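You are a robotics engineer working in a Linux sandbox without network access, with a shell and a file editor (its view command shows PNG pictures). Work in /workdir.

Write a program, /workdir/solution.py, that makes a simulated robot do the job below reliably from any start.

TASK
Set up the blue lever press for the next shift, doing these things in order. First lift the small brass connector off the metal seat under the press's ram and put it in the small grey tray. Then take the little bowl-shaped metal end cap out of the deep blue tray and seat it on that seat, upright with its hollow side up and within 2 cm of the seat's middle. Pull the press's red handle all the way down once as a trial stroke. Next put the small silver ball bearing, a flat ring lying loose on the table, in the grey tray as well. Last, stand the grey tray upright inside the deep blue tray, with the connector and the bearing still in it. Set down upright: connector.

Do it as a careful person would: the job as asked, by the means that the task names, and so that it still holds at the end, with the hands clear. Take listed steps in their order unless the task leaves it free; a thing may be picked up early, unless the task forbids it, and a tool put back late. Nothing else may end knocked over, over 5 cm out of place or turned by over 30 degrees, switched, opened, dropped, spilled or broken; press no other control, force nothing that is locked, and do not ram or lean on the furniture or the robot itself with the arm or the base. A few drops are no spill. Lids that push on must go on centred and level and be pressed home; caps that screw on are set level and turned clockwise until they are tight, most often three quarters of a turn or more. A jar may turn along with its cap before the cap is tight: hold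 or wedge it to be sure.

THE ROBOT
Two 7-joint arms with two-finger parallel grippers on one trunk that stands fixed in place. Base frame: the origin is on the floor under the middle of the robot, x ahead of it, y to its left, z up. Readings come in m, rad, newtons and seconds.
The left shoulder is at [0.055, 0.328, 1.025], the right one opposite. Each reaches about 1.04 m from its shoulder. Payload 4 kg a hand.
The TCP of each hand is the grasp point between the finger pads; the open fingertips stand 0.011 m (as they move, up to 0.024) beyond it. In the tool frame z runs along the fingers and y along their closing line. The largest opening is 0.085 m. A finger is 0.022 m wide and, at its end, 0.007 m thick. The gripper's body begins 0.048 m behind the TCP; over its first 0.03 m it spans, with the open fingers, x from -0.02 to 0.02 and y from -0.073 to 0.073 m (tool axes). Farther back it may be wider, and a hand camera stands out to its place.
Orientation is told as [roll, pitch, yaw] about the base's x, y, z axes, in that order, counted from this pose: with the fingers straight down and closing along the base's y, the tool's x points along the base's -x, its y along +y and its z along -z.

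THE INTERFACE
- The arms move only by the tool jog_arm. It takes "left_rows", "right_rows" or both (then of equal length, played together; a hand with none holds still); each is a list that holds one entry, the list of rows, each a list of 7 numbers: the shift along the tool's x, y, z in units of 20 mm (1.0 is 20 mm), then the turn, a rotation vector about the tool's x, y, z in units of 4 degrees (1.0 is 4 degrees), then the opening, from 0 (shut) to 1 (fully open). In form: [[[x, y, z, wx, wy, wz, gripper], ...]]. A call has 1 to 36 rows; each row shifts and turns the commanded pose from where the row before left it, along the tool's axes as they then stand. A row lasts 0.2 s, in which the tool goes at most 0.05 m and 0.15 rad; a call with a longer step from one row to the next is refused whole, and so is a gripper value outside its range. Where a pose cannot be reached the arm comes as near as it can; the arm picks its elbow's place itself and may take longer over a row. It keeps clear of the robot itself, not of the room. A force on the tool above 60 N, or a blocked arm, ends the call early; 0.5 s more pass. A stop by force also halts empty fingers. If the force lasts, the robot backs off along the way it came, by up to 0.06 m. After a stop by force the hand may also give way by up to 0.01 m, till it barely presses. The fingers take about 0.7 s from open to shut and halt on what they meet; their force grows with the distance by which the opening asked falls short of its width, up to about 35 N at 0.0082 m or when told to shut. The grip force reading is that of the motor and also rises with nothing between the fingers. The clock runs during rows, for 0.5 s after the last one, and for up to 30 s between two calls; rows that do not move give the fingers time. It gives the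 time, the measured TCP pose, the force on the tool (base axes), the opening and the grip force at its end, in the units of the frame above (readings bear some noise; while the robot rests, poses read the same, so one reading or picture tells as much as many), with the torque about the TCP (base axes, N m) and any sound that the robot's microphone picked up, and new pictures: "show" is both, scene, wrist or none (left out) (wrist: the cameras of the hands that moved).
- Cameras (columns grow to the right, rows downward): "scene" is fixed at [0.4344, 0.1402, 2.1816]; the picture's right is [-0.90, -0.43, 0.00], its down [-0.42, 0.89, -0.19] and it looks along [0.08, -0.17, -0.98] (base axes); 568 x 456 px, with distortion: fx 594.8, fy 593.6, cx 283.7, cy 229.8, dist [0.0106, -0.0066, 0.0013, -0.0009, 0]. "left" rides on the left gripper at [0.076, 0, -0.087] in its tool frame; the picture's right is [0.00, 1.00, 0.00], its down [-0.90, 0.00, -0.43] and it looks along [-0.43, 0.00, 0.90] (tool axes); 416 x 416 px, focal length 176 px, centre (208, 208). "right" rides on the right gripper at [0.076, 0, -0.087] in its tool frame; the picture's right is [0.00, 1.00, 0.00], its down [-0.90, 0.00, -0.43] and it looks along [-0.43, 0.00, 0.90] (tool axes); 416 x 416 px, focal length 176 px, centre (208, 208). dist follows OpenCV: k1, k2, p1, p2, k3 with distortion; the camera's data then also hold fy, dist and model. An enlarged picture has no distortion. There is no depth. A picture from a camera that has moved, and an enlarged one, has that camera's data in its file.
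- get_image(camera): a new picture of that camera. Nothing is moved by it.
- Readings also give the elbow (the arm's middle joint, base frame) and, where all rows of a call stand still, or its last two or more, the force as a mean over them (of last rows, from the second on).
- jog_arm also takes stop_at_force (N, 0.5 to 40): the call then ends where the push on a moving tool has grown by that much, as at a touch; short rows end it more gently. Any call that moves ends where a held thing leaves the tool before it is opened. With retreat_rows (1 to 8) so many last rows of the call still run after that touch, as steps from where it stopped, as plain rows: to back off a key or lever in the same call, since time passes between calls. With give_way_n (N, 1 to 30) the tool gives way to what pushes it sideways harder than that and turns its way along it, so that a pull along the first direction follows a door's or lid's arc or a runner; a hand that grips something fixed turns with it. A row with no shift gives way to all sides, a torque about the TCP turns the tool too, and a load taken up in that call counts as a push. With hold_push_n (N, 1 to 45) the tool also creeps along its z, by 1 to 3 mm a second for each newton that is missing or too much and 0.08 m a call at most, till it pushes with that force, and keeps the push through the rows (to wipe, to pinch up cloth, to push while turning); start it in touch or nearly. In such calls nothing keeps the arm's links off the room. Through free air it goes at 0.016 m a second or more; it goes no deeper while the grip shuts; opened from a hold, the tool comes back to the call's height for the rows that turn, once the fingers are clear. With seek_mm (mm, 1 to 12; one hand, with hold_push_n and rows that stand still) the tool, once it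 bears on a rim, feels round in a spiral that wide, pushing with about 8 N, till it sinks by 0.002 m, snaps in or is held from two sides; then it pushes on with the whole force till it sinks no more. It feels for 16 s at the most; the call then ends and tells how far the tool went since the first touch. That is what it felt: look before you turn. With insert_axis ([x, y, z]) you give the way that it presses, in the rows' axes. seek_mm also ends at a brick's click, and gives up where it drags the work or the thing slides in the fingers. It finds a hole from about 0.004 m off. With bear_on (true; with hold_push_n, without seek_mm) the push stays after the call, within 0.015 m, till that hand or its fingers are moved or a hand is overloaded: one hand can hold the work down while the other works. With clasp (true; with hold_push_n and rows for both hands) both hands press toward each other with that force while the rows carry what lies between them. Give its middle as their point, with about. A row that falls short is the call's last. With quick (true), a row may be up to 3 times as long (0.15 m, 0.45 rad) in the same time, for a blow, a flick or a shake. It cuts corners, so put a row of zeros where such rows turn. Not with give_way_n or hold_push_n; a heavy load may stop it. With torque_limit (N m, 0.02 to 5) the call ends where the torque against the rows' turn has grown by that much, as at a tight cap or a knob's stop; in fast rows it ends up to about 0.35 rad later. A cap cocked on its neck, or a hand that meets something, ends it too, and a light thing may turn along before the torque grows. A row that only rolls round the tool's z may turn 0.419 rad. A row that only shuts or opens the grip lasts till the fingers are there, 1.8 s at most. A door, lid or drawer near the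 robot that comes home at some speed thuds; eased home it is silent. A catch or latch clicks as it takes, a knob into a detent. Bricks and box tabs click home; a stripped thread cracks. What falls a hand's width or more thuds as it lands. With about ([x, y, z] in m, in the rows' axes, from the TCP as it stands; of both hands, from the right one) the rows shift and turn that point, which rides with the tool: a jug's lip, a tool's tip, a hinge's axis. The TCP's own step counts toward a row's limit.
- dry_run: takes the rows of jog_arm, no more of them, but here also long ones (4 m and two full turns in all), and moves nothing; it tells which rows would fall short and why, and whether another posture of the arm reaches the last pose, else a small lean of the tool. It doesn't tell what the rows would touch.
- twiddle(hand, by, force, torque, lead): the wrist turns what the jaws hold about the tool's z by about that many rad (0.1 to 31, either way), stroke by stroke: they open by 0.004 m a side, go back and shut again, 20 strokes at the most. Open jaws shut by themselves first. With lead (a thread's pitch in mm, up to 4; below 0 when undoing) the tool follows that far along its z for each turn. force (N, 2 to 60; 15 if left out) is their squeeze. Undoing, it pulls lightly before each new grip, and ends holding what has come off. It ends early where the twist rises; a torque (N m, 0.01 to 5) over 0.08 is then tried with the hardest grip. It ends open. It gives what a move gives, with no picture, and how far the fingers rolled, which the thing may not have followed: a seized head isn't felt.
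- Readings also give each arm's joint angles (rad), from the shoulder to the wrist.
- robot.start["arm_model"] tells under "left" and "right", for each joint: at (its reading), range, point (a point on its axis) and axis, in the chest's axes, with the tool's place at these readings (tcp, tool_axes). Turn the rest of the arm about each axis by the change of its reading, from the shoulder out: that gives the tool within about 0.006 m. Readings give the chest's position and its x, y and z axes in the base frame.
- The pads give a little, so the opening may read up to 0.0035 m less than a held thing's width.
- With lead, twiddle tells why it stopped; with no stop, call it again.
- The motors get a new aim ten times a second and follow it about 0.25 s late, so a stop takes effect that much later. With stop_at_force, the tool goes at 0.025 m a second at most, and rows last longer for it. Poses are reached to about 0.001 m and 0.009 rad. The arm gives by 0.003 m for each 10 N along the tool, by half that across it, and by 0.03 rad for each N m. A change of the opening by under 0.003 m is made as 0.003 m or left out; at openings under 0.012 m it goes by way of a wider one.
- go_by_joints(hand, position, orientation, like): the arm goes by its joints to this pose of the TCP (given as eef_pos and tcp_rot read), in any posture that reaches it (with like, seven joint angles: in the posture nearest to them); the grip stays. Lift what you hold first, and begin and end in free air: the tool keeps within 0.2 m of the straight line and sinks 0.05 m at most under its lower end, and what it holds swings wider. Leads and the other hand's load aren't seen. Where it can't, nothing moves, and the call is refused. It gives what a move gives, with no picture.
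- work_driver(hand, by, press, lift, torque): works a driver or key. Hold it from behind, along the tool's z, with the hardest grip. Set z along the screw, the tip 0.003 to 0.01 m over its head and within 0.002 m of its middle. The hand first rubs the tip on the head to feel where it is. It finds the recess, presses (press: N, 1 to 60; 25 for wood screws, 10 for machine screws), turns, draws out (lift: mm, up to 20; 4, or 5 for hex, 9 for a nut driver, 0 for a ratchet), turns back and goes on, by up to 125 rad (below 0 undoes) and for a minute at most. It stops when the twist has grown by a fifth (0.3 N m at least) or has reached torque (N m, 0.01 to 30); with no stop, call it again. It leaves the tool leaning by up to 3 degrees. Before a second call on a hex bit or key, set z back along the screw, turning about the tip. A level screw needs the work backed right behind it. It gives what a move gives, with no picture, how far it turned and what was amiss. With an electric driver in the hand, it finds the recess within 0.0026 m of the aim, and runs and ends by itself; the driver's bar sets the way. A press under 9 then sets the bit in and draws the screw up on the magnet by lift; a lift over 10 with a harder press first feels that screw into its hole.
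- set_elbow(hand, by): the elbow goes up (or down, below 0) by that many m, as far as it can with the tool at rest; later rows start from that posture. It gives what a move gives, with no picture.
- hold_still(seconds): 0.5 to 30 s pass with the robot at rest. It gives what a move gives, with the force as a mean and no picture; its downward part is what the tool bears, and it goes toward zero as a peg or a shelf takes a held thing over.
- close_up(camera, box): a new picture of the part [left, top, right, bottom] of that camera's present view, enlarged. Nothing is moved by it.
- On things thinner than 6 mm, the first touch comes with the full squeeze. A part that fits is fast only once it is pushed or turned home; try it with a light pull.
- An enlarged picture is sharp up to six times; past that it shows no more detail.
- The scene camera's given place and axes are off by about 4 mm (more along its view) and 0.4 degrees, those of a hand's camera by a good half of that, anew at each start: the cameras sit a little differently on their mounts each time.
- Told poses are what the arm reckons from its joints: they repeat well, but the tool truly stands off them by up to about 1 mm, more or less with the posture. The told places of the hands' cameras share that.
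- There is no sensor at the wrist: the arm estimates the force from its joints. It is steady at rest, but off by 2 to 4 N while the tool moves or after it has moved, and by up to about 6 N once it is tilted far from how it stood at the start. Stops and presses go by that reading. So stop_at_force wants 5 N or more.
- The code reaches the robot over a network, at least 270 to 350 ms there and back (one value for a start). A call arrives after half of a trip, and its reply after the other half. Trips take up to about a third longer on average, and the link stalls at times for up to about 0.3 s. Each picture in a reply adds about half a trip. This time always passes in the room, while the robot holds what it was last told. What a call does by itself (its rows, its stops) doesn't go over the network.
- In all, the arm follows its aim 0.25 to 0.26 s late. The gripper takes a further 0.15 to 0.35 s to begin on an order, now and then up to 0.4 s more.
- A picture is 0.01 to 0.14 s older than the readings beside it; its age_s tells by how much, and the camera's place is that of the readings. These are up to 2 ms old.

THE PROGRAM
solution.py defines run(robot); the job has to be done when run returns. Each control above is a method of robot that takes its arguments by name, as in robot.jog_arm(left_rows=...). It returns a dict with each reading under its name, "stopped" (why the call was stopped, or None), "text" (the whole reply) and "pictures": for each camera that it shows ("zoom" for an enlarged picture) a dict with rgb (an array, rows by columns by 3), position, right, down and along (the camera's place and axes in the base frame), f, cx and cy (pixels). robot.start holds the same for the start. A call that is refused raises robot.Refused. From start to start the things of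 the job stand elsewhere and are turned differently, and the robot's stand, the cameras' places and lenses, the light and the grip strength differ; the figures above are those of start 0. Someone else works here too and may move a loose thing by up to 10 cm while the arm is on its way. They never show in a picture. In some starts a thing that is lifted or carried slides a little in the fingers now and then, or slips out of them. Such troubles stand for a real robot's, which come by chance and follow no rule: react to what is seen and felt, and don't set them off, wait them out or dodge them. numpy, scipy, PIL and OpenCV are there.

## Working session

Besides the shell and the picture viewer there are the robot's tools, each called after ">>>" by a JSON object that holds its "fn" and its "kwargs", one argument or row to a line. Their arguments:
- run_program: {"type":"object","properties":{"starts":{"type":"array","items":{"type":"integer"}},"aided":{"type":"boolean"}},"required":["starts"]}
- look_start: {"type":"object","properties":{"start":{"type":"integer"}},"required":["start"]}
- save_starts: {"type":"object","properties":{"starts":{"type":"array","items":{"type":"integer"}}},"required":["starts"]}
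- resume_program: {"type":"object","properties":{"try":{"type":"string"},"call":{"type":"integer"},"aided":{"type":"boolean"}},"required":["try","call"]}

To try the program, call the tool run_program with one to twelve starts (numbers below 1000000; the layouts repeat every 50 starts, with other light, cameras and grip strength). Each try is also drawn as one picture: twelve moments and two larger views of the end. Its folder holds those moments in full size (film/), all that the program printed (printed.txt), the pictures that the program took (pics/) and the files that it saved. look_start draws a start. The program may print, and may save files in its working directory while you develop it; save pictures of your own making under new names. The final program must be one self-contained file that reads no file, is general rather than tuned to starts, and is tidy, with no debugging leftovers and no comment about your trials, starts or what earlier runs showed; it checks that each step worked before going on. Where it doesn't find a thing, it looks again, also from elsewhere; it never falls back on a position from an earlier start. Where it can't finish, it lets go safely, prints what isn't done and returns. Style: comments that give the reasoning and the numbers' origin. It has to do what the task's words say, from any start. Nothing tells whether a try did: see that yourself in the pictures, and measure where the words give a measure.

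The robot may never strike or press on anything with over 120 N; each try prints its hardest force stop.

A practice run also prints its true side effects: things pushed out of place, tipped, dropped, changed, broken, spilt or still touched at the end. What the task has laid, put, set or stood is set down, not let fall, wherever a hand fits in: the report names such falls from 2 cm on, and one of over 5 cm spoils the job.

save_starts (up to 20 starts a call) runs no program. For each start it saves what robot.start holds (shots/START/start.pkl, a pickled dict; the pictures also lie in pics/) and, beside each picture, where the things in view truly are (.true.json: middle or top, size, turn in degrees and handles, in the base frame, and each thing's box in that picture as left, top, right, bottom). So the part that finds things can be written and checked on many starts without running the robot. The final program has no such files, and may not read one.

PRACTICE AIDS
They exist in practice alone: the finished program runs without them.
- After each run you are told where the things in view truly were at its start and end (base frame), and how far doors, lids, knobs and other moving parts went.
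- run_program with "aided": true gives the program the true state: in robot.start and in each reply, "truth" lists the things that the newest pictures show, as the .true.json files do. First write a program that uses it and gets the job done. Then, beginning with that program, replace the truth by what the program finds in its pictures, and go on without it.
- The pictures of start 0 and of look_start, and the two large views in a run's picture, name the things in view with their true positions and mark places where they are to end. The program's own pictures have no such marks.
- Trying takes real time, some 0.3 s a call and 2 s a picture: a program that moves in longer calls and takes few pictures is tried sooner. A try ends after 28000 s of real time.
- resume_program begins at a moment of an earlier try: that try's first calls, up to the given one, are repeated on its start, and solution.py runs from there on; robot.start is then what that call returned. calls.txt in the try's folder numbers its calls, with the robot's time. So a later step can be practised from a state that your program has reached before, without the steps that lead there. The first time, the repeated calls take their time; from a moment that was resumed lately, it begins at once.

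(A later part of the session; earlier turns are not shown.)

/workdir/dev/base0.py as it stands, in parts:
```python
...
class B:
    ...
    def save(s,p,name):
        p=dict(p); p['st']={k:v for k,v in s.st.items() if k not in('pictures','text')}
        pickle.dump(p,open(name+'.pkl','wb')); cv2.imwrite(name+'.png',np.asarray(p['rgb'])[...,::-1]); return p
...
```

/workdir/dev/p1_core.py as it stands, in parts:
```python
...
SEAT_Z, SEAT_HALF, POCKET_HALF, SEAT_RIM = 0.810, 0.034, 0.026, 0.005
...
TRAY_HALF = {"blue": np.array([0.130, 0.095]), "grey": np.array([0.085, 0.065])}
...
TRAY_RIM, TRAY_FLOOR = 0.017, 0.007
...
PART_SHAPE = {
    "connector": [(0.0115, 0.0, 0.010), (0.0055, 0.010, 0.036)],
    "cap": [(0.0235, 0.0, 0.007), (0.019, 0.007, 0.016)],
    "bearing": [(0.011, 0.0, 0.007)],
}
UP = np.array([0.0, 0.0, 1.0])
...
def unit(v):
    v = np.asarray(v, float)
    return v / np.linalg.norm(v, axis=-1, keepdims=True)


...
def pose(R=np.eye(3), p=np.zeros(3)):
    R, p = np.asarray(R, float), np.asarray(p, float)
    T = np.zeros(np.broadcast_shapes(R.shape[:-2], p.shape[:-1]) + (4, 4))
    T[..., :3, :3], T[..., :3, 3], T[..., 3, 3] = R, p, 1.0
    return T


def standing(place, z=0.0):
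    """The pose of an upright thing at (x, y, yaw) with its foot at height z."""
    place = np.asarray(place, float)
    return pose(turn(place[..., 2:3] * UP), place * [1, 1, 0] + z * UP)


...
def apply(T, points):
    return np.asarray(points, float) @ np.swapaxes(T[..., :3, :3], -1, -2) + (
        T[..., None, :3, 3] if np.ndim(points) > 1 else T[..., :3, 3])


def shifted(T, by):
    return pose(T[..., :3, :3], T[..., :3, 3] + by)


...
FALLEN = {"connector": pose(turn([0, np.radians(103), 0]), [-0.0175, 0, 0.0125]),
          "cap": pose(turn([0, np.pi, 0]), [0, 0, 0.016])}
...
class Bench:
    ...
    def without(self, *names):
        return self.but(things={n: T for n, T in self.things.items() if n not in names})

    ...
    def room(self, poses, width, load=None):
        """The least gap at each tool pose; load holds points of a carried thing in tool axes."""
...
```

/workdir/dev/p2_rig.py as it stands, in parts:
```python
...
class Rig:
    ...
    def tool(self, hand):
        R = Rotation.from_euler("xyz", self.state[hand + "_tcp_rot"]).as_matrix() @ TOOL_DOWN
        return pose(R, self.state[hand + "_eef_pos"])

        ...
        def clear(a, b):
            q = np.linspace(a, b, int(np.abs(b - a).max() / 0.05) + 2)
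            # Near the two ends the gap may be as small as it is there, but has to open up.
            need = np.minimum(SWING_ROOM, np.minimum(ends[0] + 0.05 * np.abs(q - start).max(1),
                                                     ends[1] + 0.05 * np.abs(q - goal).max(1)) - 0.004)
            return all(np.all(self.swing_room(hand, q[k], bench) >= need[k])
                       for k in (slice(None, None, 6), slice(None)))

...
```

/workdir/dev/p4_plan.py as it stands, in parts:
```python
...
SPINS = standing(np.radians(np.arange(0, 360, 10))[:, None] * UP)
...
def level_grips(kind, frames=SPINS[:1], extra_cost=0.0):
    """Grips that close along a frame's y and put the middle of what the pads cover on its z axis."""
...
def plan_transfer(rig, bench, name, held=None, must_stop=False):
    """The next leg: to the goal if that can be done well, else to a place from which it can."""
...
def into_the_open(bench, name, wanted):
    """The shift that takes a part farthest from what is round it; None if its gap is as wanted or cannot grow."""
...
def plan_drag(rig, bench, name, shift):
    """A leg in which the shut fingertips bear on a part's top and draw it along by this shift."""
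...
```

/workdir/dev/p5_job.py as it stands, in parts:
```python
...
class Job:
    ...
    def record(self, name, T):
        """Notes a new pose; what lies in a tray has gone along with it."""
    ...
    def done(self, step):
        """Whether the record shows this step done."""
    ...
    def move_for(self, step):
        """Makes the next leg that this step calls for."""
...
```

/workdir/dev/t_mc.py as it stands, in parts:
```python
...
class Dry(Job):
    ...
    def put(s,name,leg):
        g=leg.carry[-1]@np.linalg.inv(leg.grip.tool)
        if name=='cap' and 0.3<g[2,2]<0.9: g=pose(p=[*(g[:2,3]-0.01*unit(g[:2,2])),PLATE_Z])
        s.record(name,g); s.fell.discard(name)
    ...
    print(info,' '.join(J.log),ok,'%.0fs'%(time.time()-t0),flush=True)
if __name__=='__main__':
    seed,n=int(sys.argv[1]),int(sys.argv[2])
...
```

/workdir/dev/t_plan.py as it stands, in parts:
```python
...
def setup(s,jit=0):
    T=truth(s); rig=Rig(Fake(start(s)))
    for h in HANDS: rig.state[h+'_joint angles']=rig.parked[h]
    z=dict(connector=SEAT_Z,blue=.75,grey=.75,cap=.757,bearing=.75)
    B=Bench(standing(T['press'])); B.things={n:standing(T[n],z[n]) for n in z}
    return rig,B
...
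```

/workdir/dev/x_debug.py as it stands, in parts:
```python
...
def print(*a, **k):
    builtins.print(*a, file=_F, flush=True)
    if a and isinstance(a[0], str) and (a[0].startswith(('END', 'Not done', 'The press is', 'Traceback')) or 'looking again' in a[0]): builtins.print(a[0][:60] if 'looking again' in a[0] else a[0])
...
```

View /tmp/ends_043.png

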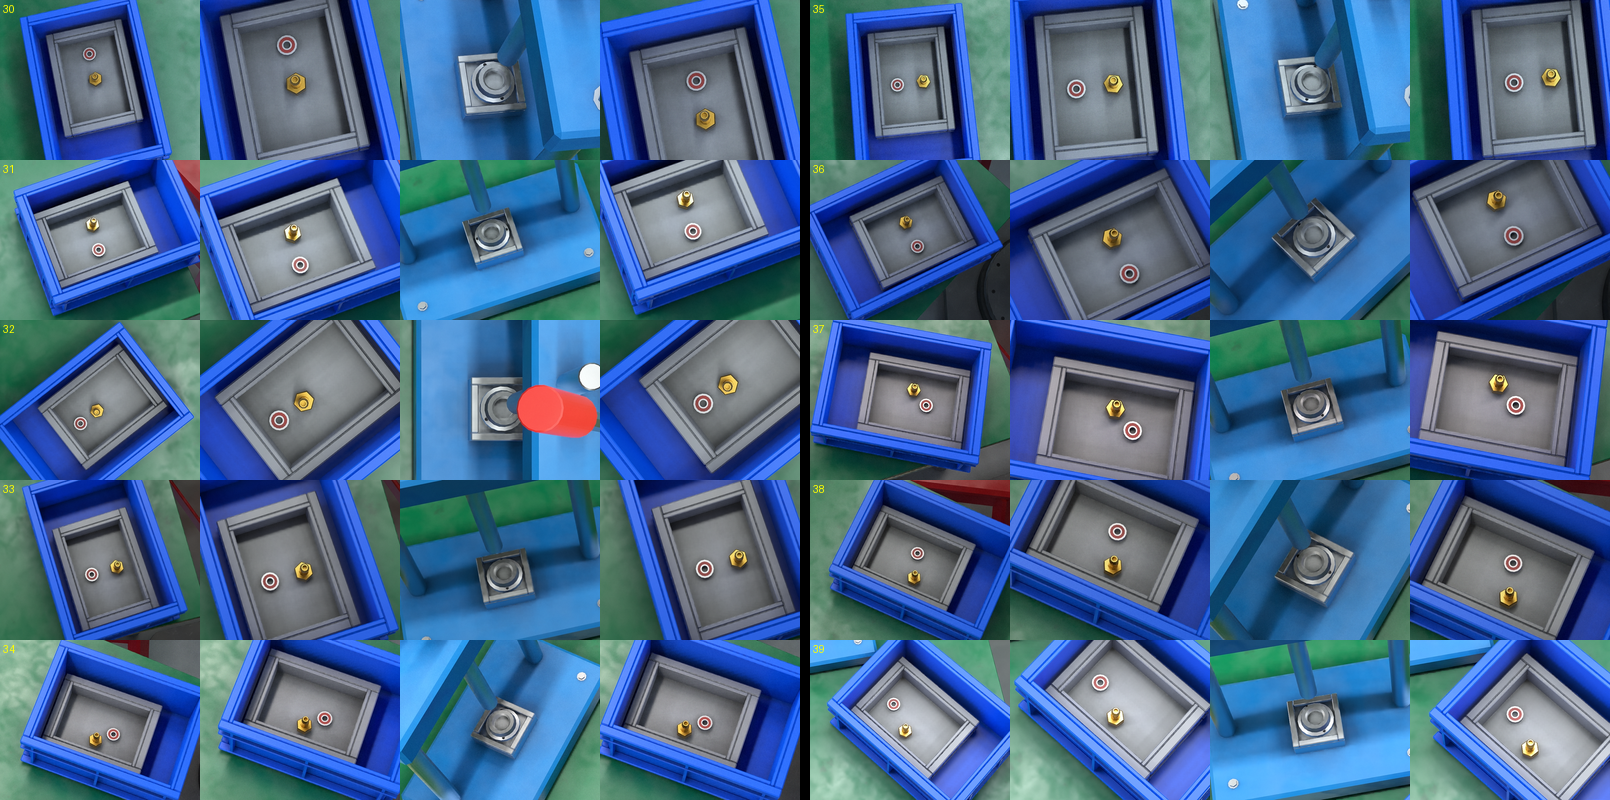

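View /workdir/runs/043_start32/film.png

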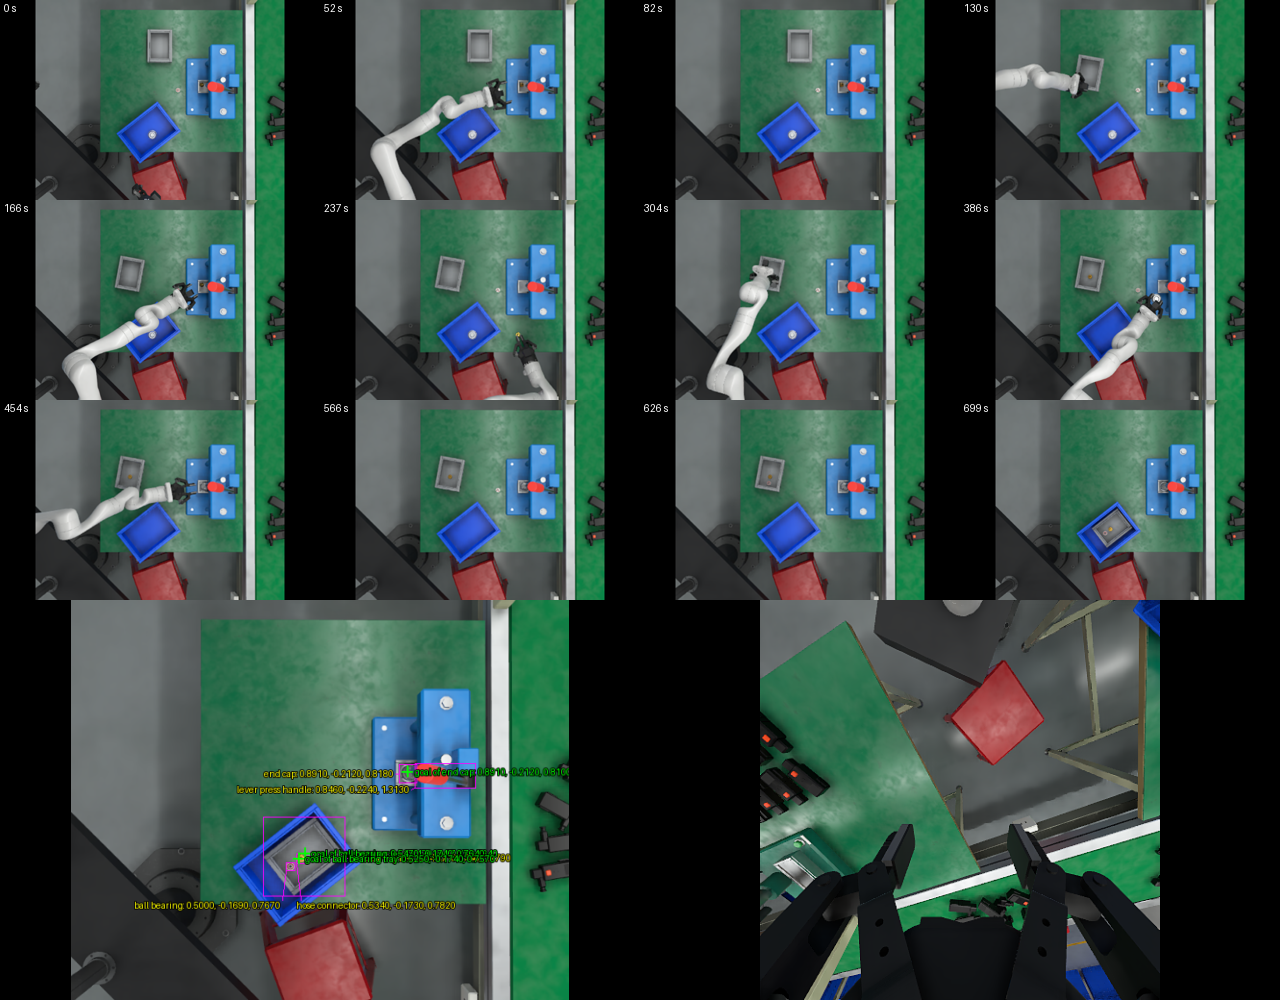

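>>> {"fn": "run_program", "kwargs": {
  "starts": [40,41,42,43,44,45,46,47,48,49],
  "aided": false
}}

```text
start 40: the program ran to its end; ended at 479 s after 199 calls; force stops 0; side effects: none; picture: runs/044_start40/film.png
truly, at the start (base frame, m): hose connector middle [0.864, -0.237, 0.828], turned -153.0 degrees; ball bearing tray inside top [0.762, 0.17, 0.757], turned 0.0 degrees; end cap middle [0.465, -0.126, 0.765], turned 29.0 degrees; lever press nest top [0.856, -0.247, 0.81], turned -135.0 degrees; lever press handle middle [0.811, -0.259, 1.313], turned to -0.0 degrees (shut 0.0, open 80.0); ball bearing middle [0.911, 0.017, 0.753], turned 174.0 degrees; ball bearing tray middle [0.762, 0.17, 0.772], turned 0.0 degrees; end cap tray inside top [0.452, -0.101, 0.757], turned 32.0 degrees; end cap tray middle [0.452, -0.101, 0.805], turned 32.0 degrees
truly, at the end (base frame, m): hose connector middle [0.455, -0.067, 0.782], turned -52.0 degrees; ball bearing tray inside top [0.469, -0.089, 0.764], turned 32.0 degrees; end cap middle [0.856, -0.247, 0.818], turned -55.0 degrees; lever press nest top [0.856, -0.247, 0.81], turned -135.0 degrees; lever press handle middle [0.811, -0.259, 1.313], turned to -0.0 degrees (shut 0.0, open 80.0); ball bearing middle [0.499, -0.094, 0.767], turned 161.0 degrees; ball bearing tray middle [0.469, -0.089, 0.779], turned 32.0 degrees; end cap tray inside top [0.452, -0.101, 0.757], turned 32.0 degrees
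truly, parts that move: lever press handle turns from 0 (shut) to 80 (open) degrees: -0 at the start, -0 to 76.3 on the way, -0 at the end; lever press ram slides from 0 (shut) to 80 (open) mm: -0 at the start, -0 to 76.3 on the way, 0 at the end
the left hand was stopped: stopped in row 33 (left hand): the held thing left the tool; the commanded pose is now the measured one; looking again
The press is set up.

start 41: the program ran to its end; ended at 620 s after 279 calls; force stops 0; side effects: none; picture: runs/044_start41/film.png
truly, at the start (base frame, m): hose connector middle [0.901, -0.204, 0.828], turned 4.0 degrees; ball bearing tray inside top [0.689, 0.235, 0.757], turned -61.0 degrees; end cap middle [0.597, -0.03, 0.765], turned -180.0 degrees; lever press nest top [0.891, -0.212, 0.81], turned -135.0 degrees; lever press handle middle [0.846, -0.224, 1.313], turned to -0.0 degrees (shut 0.0, open 80.0); ball bearing middle [0.971, 0.148, 0.753], turned -154.0 degrees; ball bearing tray middle [0.689, 0.235, 0.772], turned -61.0 degrees; end cap tray inside top [0.597, -0.058, 0.757], turned -177.0 degrees
truly, at the end (base frame, m): hose connector middle [0.622, -0.035, 0.782], turned 107.0 degrees; ball bearing tray inside top [0.62, -0.057, 0.764], turned 3.0 degrees; end cap middle [0.892, -0.212, 0.818], turned 167.0 degrees; lever press nest top [0.891, -0.212, 0.81], turned -135.0 degrees; lever press handle middle [0.846, -0.224, 1.313], turned to -0.0 degrees (shut 0.0, open 80.0); ball bearing middle [0.626, -0.078, 0.767], turned -175.0 degrees; ball bearing tray middle [0.62, -0.057, 0.779], turned 3.0 degrees; end cap tray inside top [0.597, -0.058, 0.757], turned -177.0 degrees
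truly, parts that move: lever press handle turns from 0 (shut) to 80 (open) degrees: -0 at the start, -0 to 76.4 on the way, -0 at the end; lever press ram slides from 0 (shut) to 80 (open) mm: -0 at the start, -0 to 76.4 on the way, 0 at the end
the left hand was stopped: stopped in row 9 (left hand): the held thing left the tool; the commanded pose is now the measured one; looking again
the left hand was stopped: stopped in row 5 (left hand): the held thing left the tool; the commanded pose is now the measured one; looking again
The press is set up.

start 42: the program ran to its end; ended at 490 s after 201 calls; force stops 0; side effects: none; picture: runs/044_start42/film.png
truly, at the start (base frame, m): hose connector middle [0.82, -0.283, 0.828], turned -45.0 degrees; ball bearing tray inside top [0.554, 0.074, 0.757], turned -32.0 degrees; end cap middle [0.504, -0.179, 0.765], turned 150.0 degrees; lever press nest top [0.82, -0.283, 0.81], turned -135.0 degrees; lever press handle middle [0.776, -0.294, 1.313], turned to -0.0 degrees (shut 0.0, open 80.0); ball bearing middle [0.808, 0.066, 0.753], turned 53.0 degrees; ball bearing tray middle [0.554, 0.074, 0.772], turned -32.0 degrees; end cap tray inside top [0.489, -0.204, 0.757], turned 153.0 degrees; end cap tray middle [0.489, -0.204, 0.805], turned 153.0 degrees
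truly, at the end (base frame, m): hose connector middle [0.521, -0.195, 0.782], turned 22.0 degrees; ball bearing tray inside top [0.51, -0.214, 0.764], turned -27.0 degrees; end cap middle [0.821, -0.284, 0.818], turned 128.0 degrees; lever press nest top [0.82, -0.283, 0.81], turned -135.0 degrees; lever press handle middle [0.776, -0.294, 1.313], turned to -0.0 degrees (shut 0.0, open 80.0); ball bearing middle [0.499, -0.235, 0.767], turned -29.0 degrees; ball bearing tray middle [0.51, -0.214, 0.779], turned -27.0 degrees; end cap tray inside top [0.489, -0.204, 0.757], turned 153.0 degrees
truly, parts that move: lever press handle turns from 0 (shut) to 80 (open) degrees: -0 at the start, -0 to 76.3 on the way, -0 at the end; lever press ram slides from 0 (shut) to 80 (open) mm: -0 at the start, -0 to 76.3 on the way, 0 at the end
The press is set up.

start 43: the program ran to its end; ended at 534 s after 223 calls; force stops 0; side effects: none; picture: runs/044_start43/film.png
truly, at the start (base frame, m): hose connector middle [0.82, -0.283, 0.828], turned -45.0 degrees; ball bearing tray inside top [0.721, 0.26, 0.757], turned 72.0 degrees; end cap middle [0.576, -0.23, 0.765], turned 86.0 degrees; lever press nest top [0.82, -0.283, 0.81], turned -135.0 degrees; lever press handle middle [0.776, -0.294, 1.313], turned to -0.0 degrees (shut 0.0, open 80.0); ball bearing middle [0.79, 0.104, 0.753], turned 84.0 degrees; ball bearing tray middle [0.721, 0.26, 0.772], turned 72.0 degrees; end cap tray inside top [0.547, -0.228, 0.757], turned 88.0 degrees; end cap tray middle [0.547, -0.228, 0.805], turned 88.0 degrees
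truly, at the end (base frame, m): hose connector middle [0.567, -0.251, 0.782], turned -2.0 degrees; ball bearing tray inside top [0.544, -0.251, 0.764], turned 89.0 degrees; end cap middle [0.82, -0.283, 0.818], turned 75.0 degrees; lever press nest top [0.82, -0.283, 0.81], turned -135.0 degrees; lever press handle middle [0.776, -0.294, 1.313], turned to -0.0 degrees (shut 0.0, open 80.0); ball bearing middle [0.543, -0.274, 0.767], turned 137.0 degrees; ball bearing tray middle [0.544, -0.251, 0.779], turned 89.0 degrees; end cap tray inside top [0.547, -0.228, 0.757], turned 88.0 degrees
truly, parts that move: lever press handle turns from 0 (shut) to 80 (open) degrees: -0 at the start, -0 to 76.6 on the way, -0 at the end; lever press ram slides from 0 (shut) to 80 (open) mm: -0 at the start, -0 to 76.6 on the way, 0 at the end
the right arm did not swing as planned: None; looking again
The press is set up.

start 44: the program ran to its end; ended at 537 s after 237 calls; force stops 0; side effects: none; picture: runs/044_start44/film.png
truly, at the start (base frame, m): hose connector middle [0.82, -0.212, 0.828], turned -45.0 degrees; ball bearing tray inside top [0.812, 0.19, 0.757], turned -59.0 degrees; end cap middle [0.353, -0.084, 0.765], turned 132.0 degrees; lever press nest top [0.82, -0.212, 0.81], turned -135.0 degrees; lever press handle middle [0.776, -0.224, 1.313], turned to -0.0 degrees (shut 0.0, open 80.0); ball bearing middle [0.545, 0.2, 0.753], turned 97.0 degrees; ball bearing tray middle [0.812, 0.19, 0.772], turned -59.0 degrees; end cap tray inside top [0.332, -0.103, 0.757], turned 134.0 degrees; end cap tray middle [0.332, -0.103, 0.805], turned 134.0 degrees
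truly, at the end (base frame, m): hose connector middle [0.345, -0.12, 0.782], turned -27.0 degrees; ball bearing tray inside top [0.344, -0.121, 0.764], turned -45.0 degrees; end cap middle [0.821, -0.212, 0.818], turned 145.0 degrees; lever press nest top [0.82, -0.212, 0.81], turned -135.0 degrees; lever press handle middle [0.776, -0.224, 1.313], turned to -0.0 degrees (shut 0.0, open 80.0); ball bearing middle [0.312, -0.088, 0.767], turned 116.0 degrees; ball bearing tray middle [0.344, -0.121, 0.779], turned -45.0 degrees; end cap tray inside top [0.332, -0.103, 0.757], turned 134.0 degrees
truly, parts that move: lever press handle turns from 0 (shut) to 80 (open) degrees: -0 at the start, -0 to 76.3 on the way, -0 at the end; lever press ram slides from 0 (shut) to 80 (open) mm: -0 at the start, -0 to 76.3 on the way, 0 at the end
the right hand was stopped: stopped in row 31 (right hand): the held thing left the tool; the commanded pose is now the measured one; looking again
the left hand was stopped: stopped in row 2 (left hand): the held thing left the tool; the commanded pose is now the measured one; looking again
The press is set up.

start 45: the program ran to its end; ended at 560 s after 254 calls; force stops 0; side effects: none; picture: runs/044_start45/film.png
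truly, at the start (base frame, m): hose connector middle [0.916, 0.14, 0.828], turned -10.0 degrees; ball bearing tray inside top [0.745, 0.123, 0.757], turned 7.0 degrees; end cap middle [0.525, -0.142, 0.765], turned 11.0 degrees; lever press nest top [0.93, 0.13, 0.81], turned -90.0 degrees; lever press handle middle [0.907, 0.09, 1.313], turned to -0.0 degrees (shut 0.0, open 80.0); ball bearing middle [0.739, -0.007, 0.753], turned -1.0 degrees; ball bearing tray middle [0.745, 0.123, 0.772], turned 7.0 degrees; end cap tray inside top [0.52, -0.114, 0.757], turned 13.0 degrees; end cap tray middle [0.52, -0.114, 0.805], turned 13.0 degrees
truly, at the end (base frame, m): hose connector middle [0.543, -0.109, 0.782], turned 13.0 degrees; ball bearing tray inside top [0.544, -0.11, 0.764], turned 13.0 degrees; end cap middle [0.93, 0.13, 0.818], turned 63.0 degrees; lever press nest top [0.93, 0.13, 0.81], turned -90.0 degrees; lever press handle middle [0.907, 0.09, 1.313], turned to -0.0 degrees (shut 0.0, open 80.0); ball bearing middle [0.498, -0.119, 0.767], turned 38.0 degrees; ball bearing tray middle [0.544, -0.11, 0.779], turned 13.0 degrees; end cap tray inside top [0.52, -0.114, 0.757], turned 13.0 degrees
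truly, parts that move: lever press handle turns from 0 (shut) to 80 (open) degrees: -0 at the start, -0 to 76.4 on the way, -0 at the end; lever press ram slides from 0 (shut) to 80 (open) mm: -0 at the start, -0 to 76.4 on the way, 0 at the end
the grip on the bearing missed; looking again
The press is set up.

start 46: the program ran to its end; ended at 548 s after 228 calls; force stops 0; side effects: none; picture: runs/044_start46/film.png
truly, at the start (base frame, m): hose connector middle [0.82, -0.212, 0.828], turned -45.0 degrees; ball bearing tray inside top [0.681, 0.156, 0.757], turned -146.0 degrees; end cap middle [0.476, -0.216, 0.765], turned -26.0 degrees; lever press nest top [0.82, -0.212, 0.81], turned -135.0 degrees; lever press handle middle [0.776, -0.224, 1.313], turned to -0.0 degrees (shut 0.0, open 80.0); ball bearing middle [0.779, 0.083, 0.753], turned -112.0 degrees; ball bearing tray middle [0.681, 0.156, 0.772], turned -146.0 degrees; end cap tray inside top [0.489, -0.19, 0.757], turned -23.0 degrees; end cap tray middle [0.489, -0.19, 0.805], turned -23.0 degrees
truly, at the end (base frame, m): hose connector middle [0.503, -0.22, 0.782], turned -123.0 degrees; ball bearing tray inside top [0.511, -0.199, 0.764], turned 157.0 degrees; end cap middle [0.82, -0.212, 0.818], turned -14.0 degrees; lever press nest top [0.82, -0.212, 0.81], turned -135.0 degrees; lever press handle middle [0.776, -0.224, 1.313], turned to -0.0 degrees (shut 0.0, open 80.0); ball bearing middle [0.554, -0.217, 0.767], turned -79.0 degrees; ball bearing tray middle [0.511, -0.199, 0.779], turned 157.0 degrees; end cap tray inside top [0.489, -0.19, 0.757], turned -23.0 degrees
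truly, parts that move: lever press handle turns from 0 (shut) to 80 (open) degrees: -0 at the start, -0 to 76.6 on the way, -0 at the end; lever press ram slides from 0 (shut) to 80 (open) mm: -0 at the start, -0 to 76.6 on the way, 0 at the end
the right hand was stopped: stopped in row 5 (right hand): the held thing left the tool; the commanded pose is now the measured one; looking again
The press is set up.

start 47: the program ran to its end; ended at 315 s after 133 calls; force stops 0; side effects: none; picture: runs/044_start47/film.png
truly, at the start (base frame, m): hose connector middle [0.856, -0.247, 0.828], turned -45.0 degrees; ball bearing tray inside top [0.692, 0.212, 0.757], turned -150.0 degrees; end cap middle [0.483, -0.178, 0.765], turned 27.0 degrees; lever press nest top [0.856, -0.247, 0.81], turned -135.0 degrees; lever press handle middle [0.811, -0.259, 1.313], turned to -0.0 degrees (shut 0.0, open 80.0); ball bearing middle [0.814, 0.098, 0.753], turned 73.0 degrees; ball bearing tray middle [0.692, 0.212, 0.772], turned -150.0 degrees; end cap tray inside top [0.471, -0.153, 0.757], turned 30.0 degrees; end cap tray middle [0.471, -0.153, 0.805], turned 30.0 degrees
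truly, at the end (base frame, m): hose connector middle [0.693, 0.212, 0.775], turned -14.0 degrees; ball bearing tray inside top [0.692, 0.212, 0.757], turned -150.0 degrees; end cap middle [0.519, -0.066, 0.765], turned 30.0 degrees; lever press nest top [0.856, -0.247, 0.81], turned -135.0 degrees; lever press handle middle [0.811, -0.259, 1.313], turned to -0.0 degrees (shut 0.0, open 80.0); ball bearing middle [0.814, 0.098, 0.753], turned 73.0 degrees; ball bearing tray middle [0.692, 0.212, 0.772], turned -150.0 degrees; end cap tray inside top [0.471, -0.153, 0.757], turned 30.0 degrees
truly, parts that move: lever press handle turns from 0 (shut) to 80 (open) degrees: -0 at the start, -0 to -0 on the way, -0 at the end; lever press ram slides from 0 (shut) to 80 (open) mm: -0 at the start, -0 to -0 on the way, -0 at the end
the grey is not where it was; looking again
the left hand was stopped: stopped in row 12 (left hand): the held thing left the tool; the commanded pose is now the measured one; looking again
the left hand was stopped: stopped in row 20 (left hand): the held thing left the tool; the commanded pose is now the measured one; looking again
no way to move the cap was found; looking again
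no way to move the cap was found; looking again
no way to move the cap was found; looking again
no way to move the cap was found; looking again
no way to move the cap was found; looking again
no way to move the cap was found; looking again
Not done, or not confirmed: the cap is on the seat; the trial stroke is made; the bearing is in the grey tray; the grey tray stands in the blue one

start 48: the program ran to its end; ended at 566 s after 250 calls; force stops 0; side effects: none; picture: runs/044_start48/film.png
truly, at the start (base frame, m): hose connector middle [0.826, -0.223, 0.828], turned 8.0 degrees; ball bearing tray inside top [0.851, 0.26, 0.757], turned -130.0 degrees; end cap middle [0.546, -0.032, 0.765], turned 111.0 degrees; lever press nest top [0.82, -0.212, 0.81], turned -135.0 degrees; lever press handle middle [0.776, -0.224, 1.313], turned to -0.0 degrees (shut 0.0, open 80.0); ball bearing middle [0.898, 0.037, 0.753], turned 34.0 degrees; ball bearing tray middle [0.851, 0.26, 0.772], turned -130.0 degrees; end cap tray inside top [0.52, -0.042, 0.757], turned 113.0 degrees
truly, at the end (base frame, m): hose connector middle [0.51, -0.07, 0.782], turned -125.0 degrees; ball bearing tray inside top [0.528, -0.062, 0.764], turned 113.0 degrees; end cap middle [0.82, -0.212, 0.818], turned 83.0 degrees; lever press nest top [0.82, -0.212, 0.81], turned -135.0 degrees; lever press handle middle [0.776, -0.224, 1.313], turned to -0.0 degrees (shut 0.0, open 80.0); ball bearing middle [0.509, -0.02, 0.767], turned -67.0 degrees; ball bearing tray middle [0.528, -0.062, 0.779], turned 113.0 degrees; end cap tray inside top [0.52, -0.042, 0.757], turned 113.0 degrees
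truly, parts that move: lever press handle turns from 0 (shut) to 80 (open) degrees: -0 at the start, -0 to 76.4 on the way, -0 at the end; lever press ram slides from 0 (shut) to 80 (open) mm: -0 at the start, -0 to 76.4 on the way, 0 at the end
the grey has been moved; looking again
The press is set up.

start 49: the program ran to its end; ended at 561 s after 245 calls; force stops 0; side effects: none; picture: runs/044_start49/film.png
truly, at the start (base frame, m): hose connector middle [0.866, 0.081, 0.828], turned -111.0 degrees; ball bearing tray inside top [0.676, 0.134, 0.757], turned -101.0 degrees; end cap middle [0.581, -0.123, 0.765], turned 136.0 degrees; lever press nest top [0.88, 0.08, 0.81], turned -90.0 degrees; lever press handle middle [0.857, 0.04, 1.313], turned to -0.0 degrees (shut 0.0, open 80.0); ball bearing middle [0.359, 0.046, 0.753], turned 173.0 degrees; ball bearing tray middle [0.676, 0.134, 0.772], turned -101.0 degrees; end cap tray inside top [0.561, -0.143, 0.757], turned 139.0 degrees; end cap tray middle [0.561, -0.143, 0.805], turned 139.0 degrees
truly, at the end (base frame, m): hose connector middle [0.591, -0.14, 0.782], turned -50.0 degrees; ball bearing tray inside top [0.578, -0.158, 0.764], turned -41.0 degrees; end cap middle [0.88, 0.08, 0.818], turned 152.0 degrees; lever press nest top [0.88, 0.08, 0.81], turned -90.0 degrees; lever press handle middle [0.857, 0.04, 1.313], turned to -0.0 degrees (shut 0.0, open 80.0); ball bearing middle [0.563, -0.174, 0.767], turned -98.0 degrees; ball bearing tray middle [0.578, -0.158, 0.779], turned -41.0 degrees; end cap tray inside top [0.561, -0.143, 0.757], turned 139.0 degrees
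truly, parts that move: lever press handle turns from 0 (shut) to 80 (open) degrees: -0 at the start, -0 to 76.5 on the way, -0 at the end; lever press ram slides from 0 (shut) to 80 (open) mm: -0 at the start, -0 to 76.5 on the way, 0 at the end
The press is set up.
```

```bash
cd /workdir; cp solution.py dev/final_v1.py; mkdir -p dev/bak7; cp dev/p?_*.py dev/x_debug.py dev/bak7/; ls runs/044_start47/pics | grep png | tail -22 | tr '\n' ' '; tail -32 runs/044_start47/calls.txt | tr '\n' ';'; cat dev/load.py; cat dev/truth.py | head -30; ls shots | tr '\n' ' '
python - <<'EOF'
import glob
from PIL import Image,ImageDraw
fs=sorted(glob.glob('/workdir/runs/044_start47/pics/*.png'))[-18:]
M=Image.new('RGB',(6*240,3*200))
for i,f in enumerate(fs):
    im=Image.open(f).convert('RGB'); im.thumbnail((240,200)); ImageDraw.Draw(im).text((3,3),f[-14:-4],fill=(255,255,0)); M.paste(im,(240*(i%6),200*(i//6)))
M.save('/tmp/m47.png')
EOF
```

```text
097_zoom.png 101_scene.png 102_zoom.png 103_zoom.png 109_scene.png 110_zoom.png 113_zoom.png 120_scene.png 121_zoom.png 129_zoom.png 133_scene.png 134_zoom.png 137_zoom.png 145_zoom.png 150_scene.png 151_zoom.png 152_zoom.png 153_zoom.png 154_zoom.png 155_zoom.png 157_zoom.png 158_zoom.png 102 232.0 s jog_arm;103 234.6 s jog_arm;104 236.4 s jog_arm;105 239.1 s jog_arm;106 240.7 s jog_arm;107 241.0 s close_up;108 244.8 s jog_arm;109 248.3 s go_by_joints;110 250.1 s go_by_joints;111 250.4 s get_image;112 251.1 s close_up;113 253.6 s jog_arm;114 256.3 s jog_arm;115 256.6 s close_up;116 260.2 s jog_arm;117 261.8 s jog_arm;118 263.9 s jog_arm;119 265.5 s jog_arm;120 270.1 s jog_arm;121 271.7 s jog_arm;122 272.0 s close_up;123 276.4 s go_by_joints;124 279.6 s go_by_joints;125 282.6 s go_by_joints;126 282.9 s get_image;127 283.5 s close_up;128 285.4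 s close_up;129 291.1 s close_up;130 297.1 s close_up;131 303.2 s close_up;132 308.9 s close_up;133 315.2 s close_up;import sys,os
sys.path.insert(0,'/workdir/dev')
import glob as _g
for _f in sorted(_g.glob('/workdir/dev/p[0-9]_*.py')): exec(compile(open(_f).read(),_f,'exec'))
import time,pickle
from truth import start,truth
from grid import show
np.set_printoptions(precision=3,suppress=True,linewidth=220)
def draw(view,name,T,im=None,k=1):
    if im is None: im=cv2.resize(np.uint8(view.rgb*(0.5+0.5*view.open[...,None])),None,fx=k,fy=k,interpolation=cv2.INTER_CUBIC)
    if T is not None:
        for l,f,at,out in edges_of(name,view,T):
            for p in view.pixels(apply(T,at)): cv2.circle(im,tuple(np.int32(np.round((p+0.5)*k-0.5))),1,(255,0,255) if l=='rgb' else (255,255,0),-1)
    return im
import json,pickle,numpy as np
def start(s): return pickle.load(open(f'/workdir/shots/{s}/start.pkl','rb'))
def truth(s):
    T={}
    for c in ['scene','left','right']:
        for t in json.load(open(f'/workdir/shots/{s}/pics/000_{c}.true.json'))['things']: T.setdefault(t['name'],t)
    def f(n,d=0): t=T[n]; p=t.get('centre',t.get('top')); return np.array([p[0],p[1],np.radians(t['yaw']+d)])
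    return dict(press=f('lever press nest',90),connector=f('hose connector'),blue=f('end cap tray inside'),grey=f('ball bearing tray'),cap=f('end cap'),bearing=f('ball bearing'))
0 1 10 11 12 13 14 15 16 17 18 19 2 20 21 22 23 24 25 26 27 28 29 3 4 5 6 7 8 9 
```

View /tmp/m47.png

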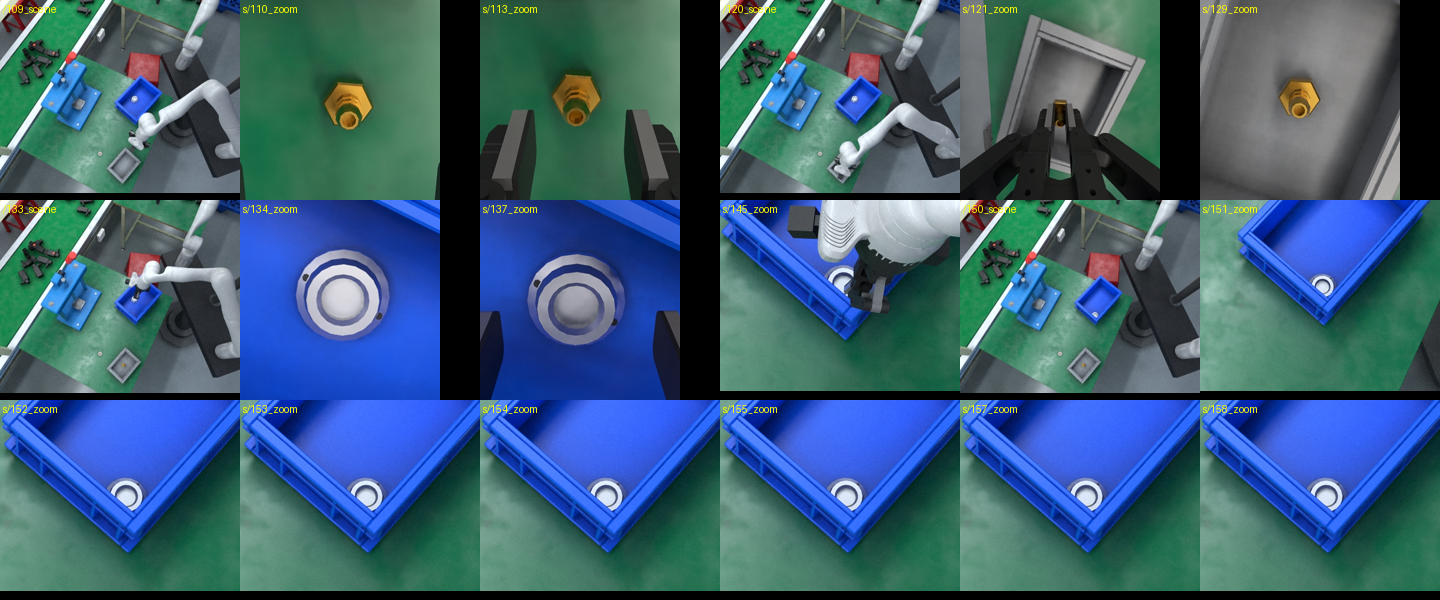

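>>> {"fn": "save_starts", "kwargs": {
  "starts": [30,31,32,33,34,35,36,37,38,39,40,41,42,43,44,45,46,47,48,49]
}}

```text
shots/30: start.pkl, pics/000_scene.true.json, pics/000_right.true.json, pics/000_left.true.json
shots/31: start.pkl, pics/000_scene.true.json, pics/000_right.true.json, pics/000_left.true.json
shots/32: start.pkl, pics/000_scene.true.json, pics/000_right.true.json, pics/000_left.true.json
shots/33: start.pkl, pics/000_scene.true.json, pics/000_right.true.json, pics/000_left.true.json
shots/34: start.pkl, pics/000_scene.true.json, pics/000_right.true.json, pics/000_left.true.json
shots/35: start.pkl, pics/000_scene.true.json, pics/000_right.true.json, pics/000_left.true.json
shots/36: start.pkl, pics/000_scene.true.json, pics/000_right.true.json, pics/000_left.true.json
shots/37: start.pkl, pics/000_scene.true.json, pics/000_right.true.json, pics/000_left.true.json
shots/38: start.pkl, pics/000_scene.true.json, pics/000_right.true.json, pics/000_left.true.json
shots/39: start.pkl, pics/000_scene.true.json, pics/000_right.true.json, pics/000_left.true.json
shots/40: start.pkl, pics/000_scene.true.json, pics/000_right.true.json, pics/000_left.true.json
shots/41: start.pkl, pics/000_scene.true.json, pics/000_right.true.json, pics/000_left.true.json
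shots/42: start.pkl, pics/000_scene.true.json, pics/000_right.true.json, pics/000_left.true.json
shots/43: start.pkl, pics/000_scene.true.json, pics/000_right.true.json, pics/000_left.true.json
shots/44: start.pkl, pics/000_scene.true.json, pics/000_right.true.json, pics/000_left.true.json
shots/45: start.pkl, pics/000_scene.true.json, pics/000_right.true.json, pics/000_left.true.json
shots/46: start.pkl, pics/000_scene.true.json, pics/000_right.true.json, pics/000_left.true.json
shots/47: start.pkl, pics/000_scene.true.json, pics/000_right.true.json, pics/000_left.true.json
shots/48: start.pkl, pics/000_scene.true.json, pics/000_right.true.json, pics/000_left.true.json
shots/49: start.pkl, pics/000_scene.true.json, pics/000_right.true.json, pics/000_left.true.json
```

```bash
cd /workdir/dev; cat > t_47.py <<'EOF'
from t_mc import *
rig,B=setup(47); J=Dry(rig,B)
for n in PART_SHAPE: J.record(n,B.things[n])
J.record('connector',pose(p=[0.693,0.212,0.757])); J.record('cap',pose(p=[0.519,-0.066,0.757]))
print(apply(np.linalg.inv(B.things['blue']),B.things['cap'][:3,3]))
sh=into_the_open(B,'cap',0.04); print('shift',sh)
for k in (1,0.6,0.4,0.2):
    L=plan_drag(rig,B,'cap',sh*k); print(k,L and (L.hand,np.degrees(np.arccos(-L.carry[0][2,2])).round(),round(L.cost,1)))
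T=B.things['cap']; top=T[:3,3]+0.016*UP; clear=B.without('cap')
for g in level_grips('fingertip'):
    o='lean %2.0f %s'%(np.degrees(np.arccos(-g.tool[2,2])),'u' if g.tool[2,0]>1e-3 else 'd')
    for lead in (0,0.006,0.012):
        tools=pose(B.press[:3,:3],top+lead*unit(sh))@SPINS@g.tool; r=clear.room(tools,0.0); i=r.argmax()
        o+=' | lead %.0f room %.1f head %.0f  after %s'%(lead*1e3,r[i]*1e3,np.degrees(np.arctan2(tools[i,1,2],tools[i,0,2])),(clear.room(shifted(tools[i],np.outer([.4,1],sh)),0.0)*1e3).round())
    print(o)
EOF
OMP_NUM_THREADS=1 python t_47.py
```

```text
[0.085 0.051 0.007]
shift [-0.007 -0.05   0.   ]
1 ('right', np.float64(30.0), np.float64(3.5))
0.6 ('right', np.float64(30.0), np.float64(2.1))
0.4 ('right', np.float64(40.0), np.float64(1.3))
0.2 ('right', np.float64(45.0), np.float64(0.9))
lean  0 d | lead 0 room -15.0 head 0  after [-16.   7.] | lead 6 room -14.3 head 0  after [-15.   3.] | lead 12 room -15.1 head 0  after [-15.   6.]
lean  0 d | lead 0 room -15.0 head 0  after [-16.   7.] | lead 6 room -14.3 head 0  after [-15.   3.] | lead 12 room -15.1 head 0  after [-15.   6.]
lean 10 d | lead 0 room -14.8 head 105  after [-17.   2.] | lead 6 room -14.7 head 175  after [-8.  6.] | lead 12 room -15.4 head 165  after [-13.   6.]
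lean 10 u | lead 0 room -14.8 head 105  after [-17.   2.] | lead 6 room -14.7 head 175  after [-8. 10.] | lead 12 room -15.4 head 165  after [-13.   8.]
lean 20 d | lead 0 room -14.6 head 85  after [ -7. -12.] | lead 6 room -15.7 head 45  after [-7. 15.] | lead 12 room 0.0 head 75  after [  6. -12.]
lean 20 u | lead 0 room -14.6 head 85  after [-7. 15.] | lead 6 room -15.7 head 45  after [-7. 15.] | lead 12 room 0.0 head 75  after [11. 11.]
lean 30 d | lead 0 room 0.9 head 75  after [  2. -16.] | lead 6 room 5.6 head 75  after [-14. -17.] | lead 12 room 8.1 head 75  after [-17. -16.]
lean 30 u | lead 0 room 0.9 head 75  after [14.  7.] | lead 6 room 5.6 head 75  after [18.  2.] | lead 12 room 9.5 head 75  after [20. -3.]
lean 40 d | lead 0 room -1.9 head 75  after [-16. -17.] | lead 6 room -1.9 head 65  after [ -2. -17.] | lead 12 room -1.9 head 65  after [ -2. -17.]
lean 40 u | lead 0 room 10.1 head 75  after [ 12. -15.] | lead 6 room 14.9 head 75  after [  7. -15.] | lead 12 room 18.2 head 75  after [  2. -16.]
lean 45 d | lead 0 room -13.3 head 65  after [-12. -16.] | lead 6 room -11.9 head 55  after [-14. -16.] | lead 12 room -2.1 head 55  after [-10. -16.]
lean 45 u | lead 0 room 11.1 head 75  after [  7. -16.] | lead 6 room 15.8 head 75  after [  2. -17.] | lead 12 room 13.4 head 75  after [-13. -17.]
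lean 50 d | lead 0 room -14.0 head 65  after [-16. -16.] | lead 6 room -12.5 head 55  after [-17. -17.] | lead 12 room -14.8 head 55  after [-15. -17.]
lean 50 u | lead 0 room 12.0 head 75  after [  1. -16.] | lead 6 room 11.1 head 65  after [ 10. -15.] | lead 12 room 15.8 head 65  after [  6. -17.]
lean 55 d | lead 0 room -14.8 head 75  after [-16. -25.] | lead 6 room -13.4 head 55  after [-17. -17.] | lead 12 room -15.9 head 55  after [-17. -17.]
lean 55 u | lead 0 room 10.1 head 65  after [  3. -16.] | lead 6 room 11.1 head 65  after [ -1. -19.] | lead 12 room 7.5 head 65  after [ -5. -22.]
lean 60 d | lead 0 room -16.1 head 55  after [-17. -17.] | lead 6 room -16.2 head 35  after [-17. -20.] | lead 12 room -14.0 head 65  after [-17. -34.]
lean 60 u | lead 0 room 1.0 head 65  after [-10. -27.] | lead 6 room 2.7 head 55  after [ -3. -17.] | lead 12 room 1.6 head 55  after [ -5. -18.]
lean 65 d | lead 0 room -15.1 head 65  after [-25. -38.] | lead 6 room -16.2 head -15  after [-16. -30.] | lead 12 room -16.4 head -85  after [-17. -17.]
lean 65 u | lead 0 room -13.9 head 55  after [-19. -28.] | lead 6 room -15.1 head 55  after [-21. -29.] | lead 12 room -16.4 head -85  after [-17. -17.]
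```

```bash
cd /workdir/dev; cat > t_corner.py <<'EOF'
from t_mc import *
import t_mc
def case(s,name,lying,k):
    rng=t_mc.rng=np.random.default_rng([s,k]); rig,B=setup(s); J=Dry(rig,B); th=B.things
    for n in PART_SHAPE: J.record(n,th[n])
    L=plan_transfer(rig,B,'grey')
    if L and not L.final: J.put('grey',L)
    if name!='connector': J.record('connector',th['grey']@pose(p=[0,0.022,TRAY_FLOOR]))
    if name=='bearing': J.record('cap',shifted(B.press,SEAT_Z*UP)); J.stroked=True
    r={'cap':0.024,'bearing':0.011,'connector':0.02}[name]
    sg=np.array([(1,1),(1,-1),(-1,1),(-1,-1)][k%4]); xy=sg*(TRAY_HALF['blue']-TRAY_RIM-r-rng.uniform(-0.003,0.008,2))
    T=th['blue']@standing([*xy,rng.uniform(0,7)],TRAY_FLOOR); J.record(name,T@FALLEN[name] if lying else T); J.fell.add(name)
    t0=time.time(); ok='LOOP'
    for _ in range(10):
        if J.done(name): ok='ok'; break
        try: J.move_for(name)
        except Setback: ok='FAIL'; break
    print(s,k,name,'L' if lying else 'U',(xy*1e3).round(),' '.join(J.log),ok,'%.0fs'%(time.time()-t0),flush=True)
if __name__=='__main__':
    for a in sys.argv[3:]:
        s,*ks=map(int,a.split(','))
        for k in ks or range(4): case(s,sys.argv[1],sys.argv[2]=='L',k)
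EOF
(OMP_NUM_THREADS=1 timeout 400 python t_corner.py cap U 47 31 33 35 37 39 41 > /tmp/a1.txt &  OMP_NUM_THREADS=1 timeout 400 python t_corner.py cap U 43 45 49 30 32 34 36 > /tmp/a2.txt; wait); cat /tmp/a1.txt /tmp/a2.txt | awk '{n++; if($(NF-1)!="ok") {f++; print}} END{print f" of "n" fail"}'
```

```text
31 0 cap U [82. 56.]  FAIL 6s
33 1 cap U [ 92. -51.]  FAIL 6s
33 2 cap U [-90.  56.]  FAIL 5s
35 1 cap U [ 82. -55.]  FAIL 5s
37 0 cap U [84. 50.]  FAIL 5s
37 1 cap U [ 84. -57.]  FAIL 5s
37 3 cap U [-85. -49.]  FAIL 5s
39 2 cap U [-89.  48.]  FAIL 5s
41 3 cap U [-84. -51.]  FAIL 4s
43 0 cap U [85. 57.]  FAIL 6s
43 1 cap U [ 82. -55.]  FAIL 5s
45 1 cap U [ 83. -55.]  FAIL 5s
49 0 cap U [88. 50.]  FAIL 5s
49 1 cap U [ 88. -54.]  FAIL 5s
49 2 cap U [-88.  51.]  FAIL 5s
49 3 cap U [-83. -55.]  FAIL 4s
30 0 cap U [89. 52.]  FAIL 5s
32 0 cap U [90. 51.]  FAIL 4s
32 1 cap U [ 83. -57.]  FAIL 5s
32 3 cap U [-83. -55.]  FAIL 5s
36 0 cap U [90. 53.]  FAIL 6s
36 1 cap U [ 85. -51.]  FAIL 5s
36 3 cap U [-88. -52.]  FAIL 6s
23 of 56 fail
```

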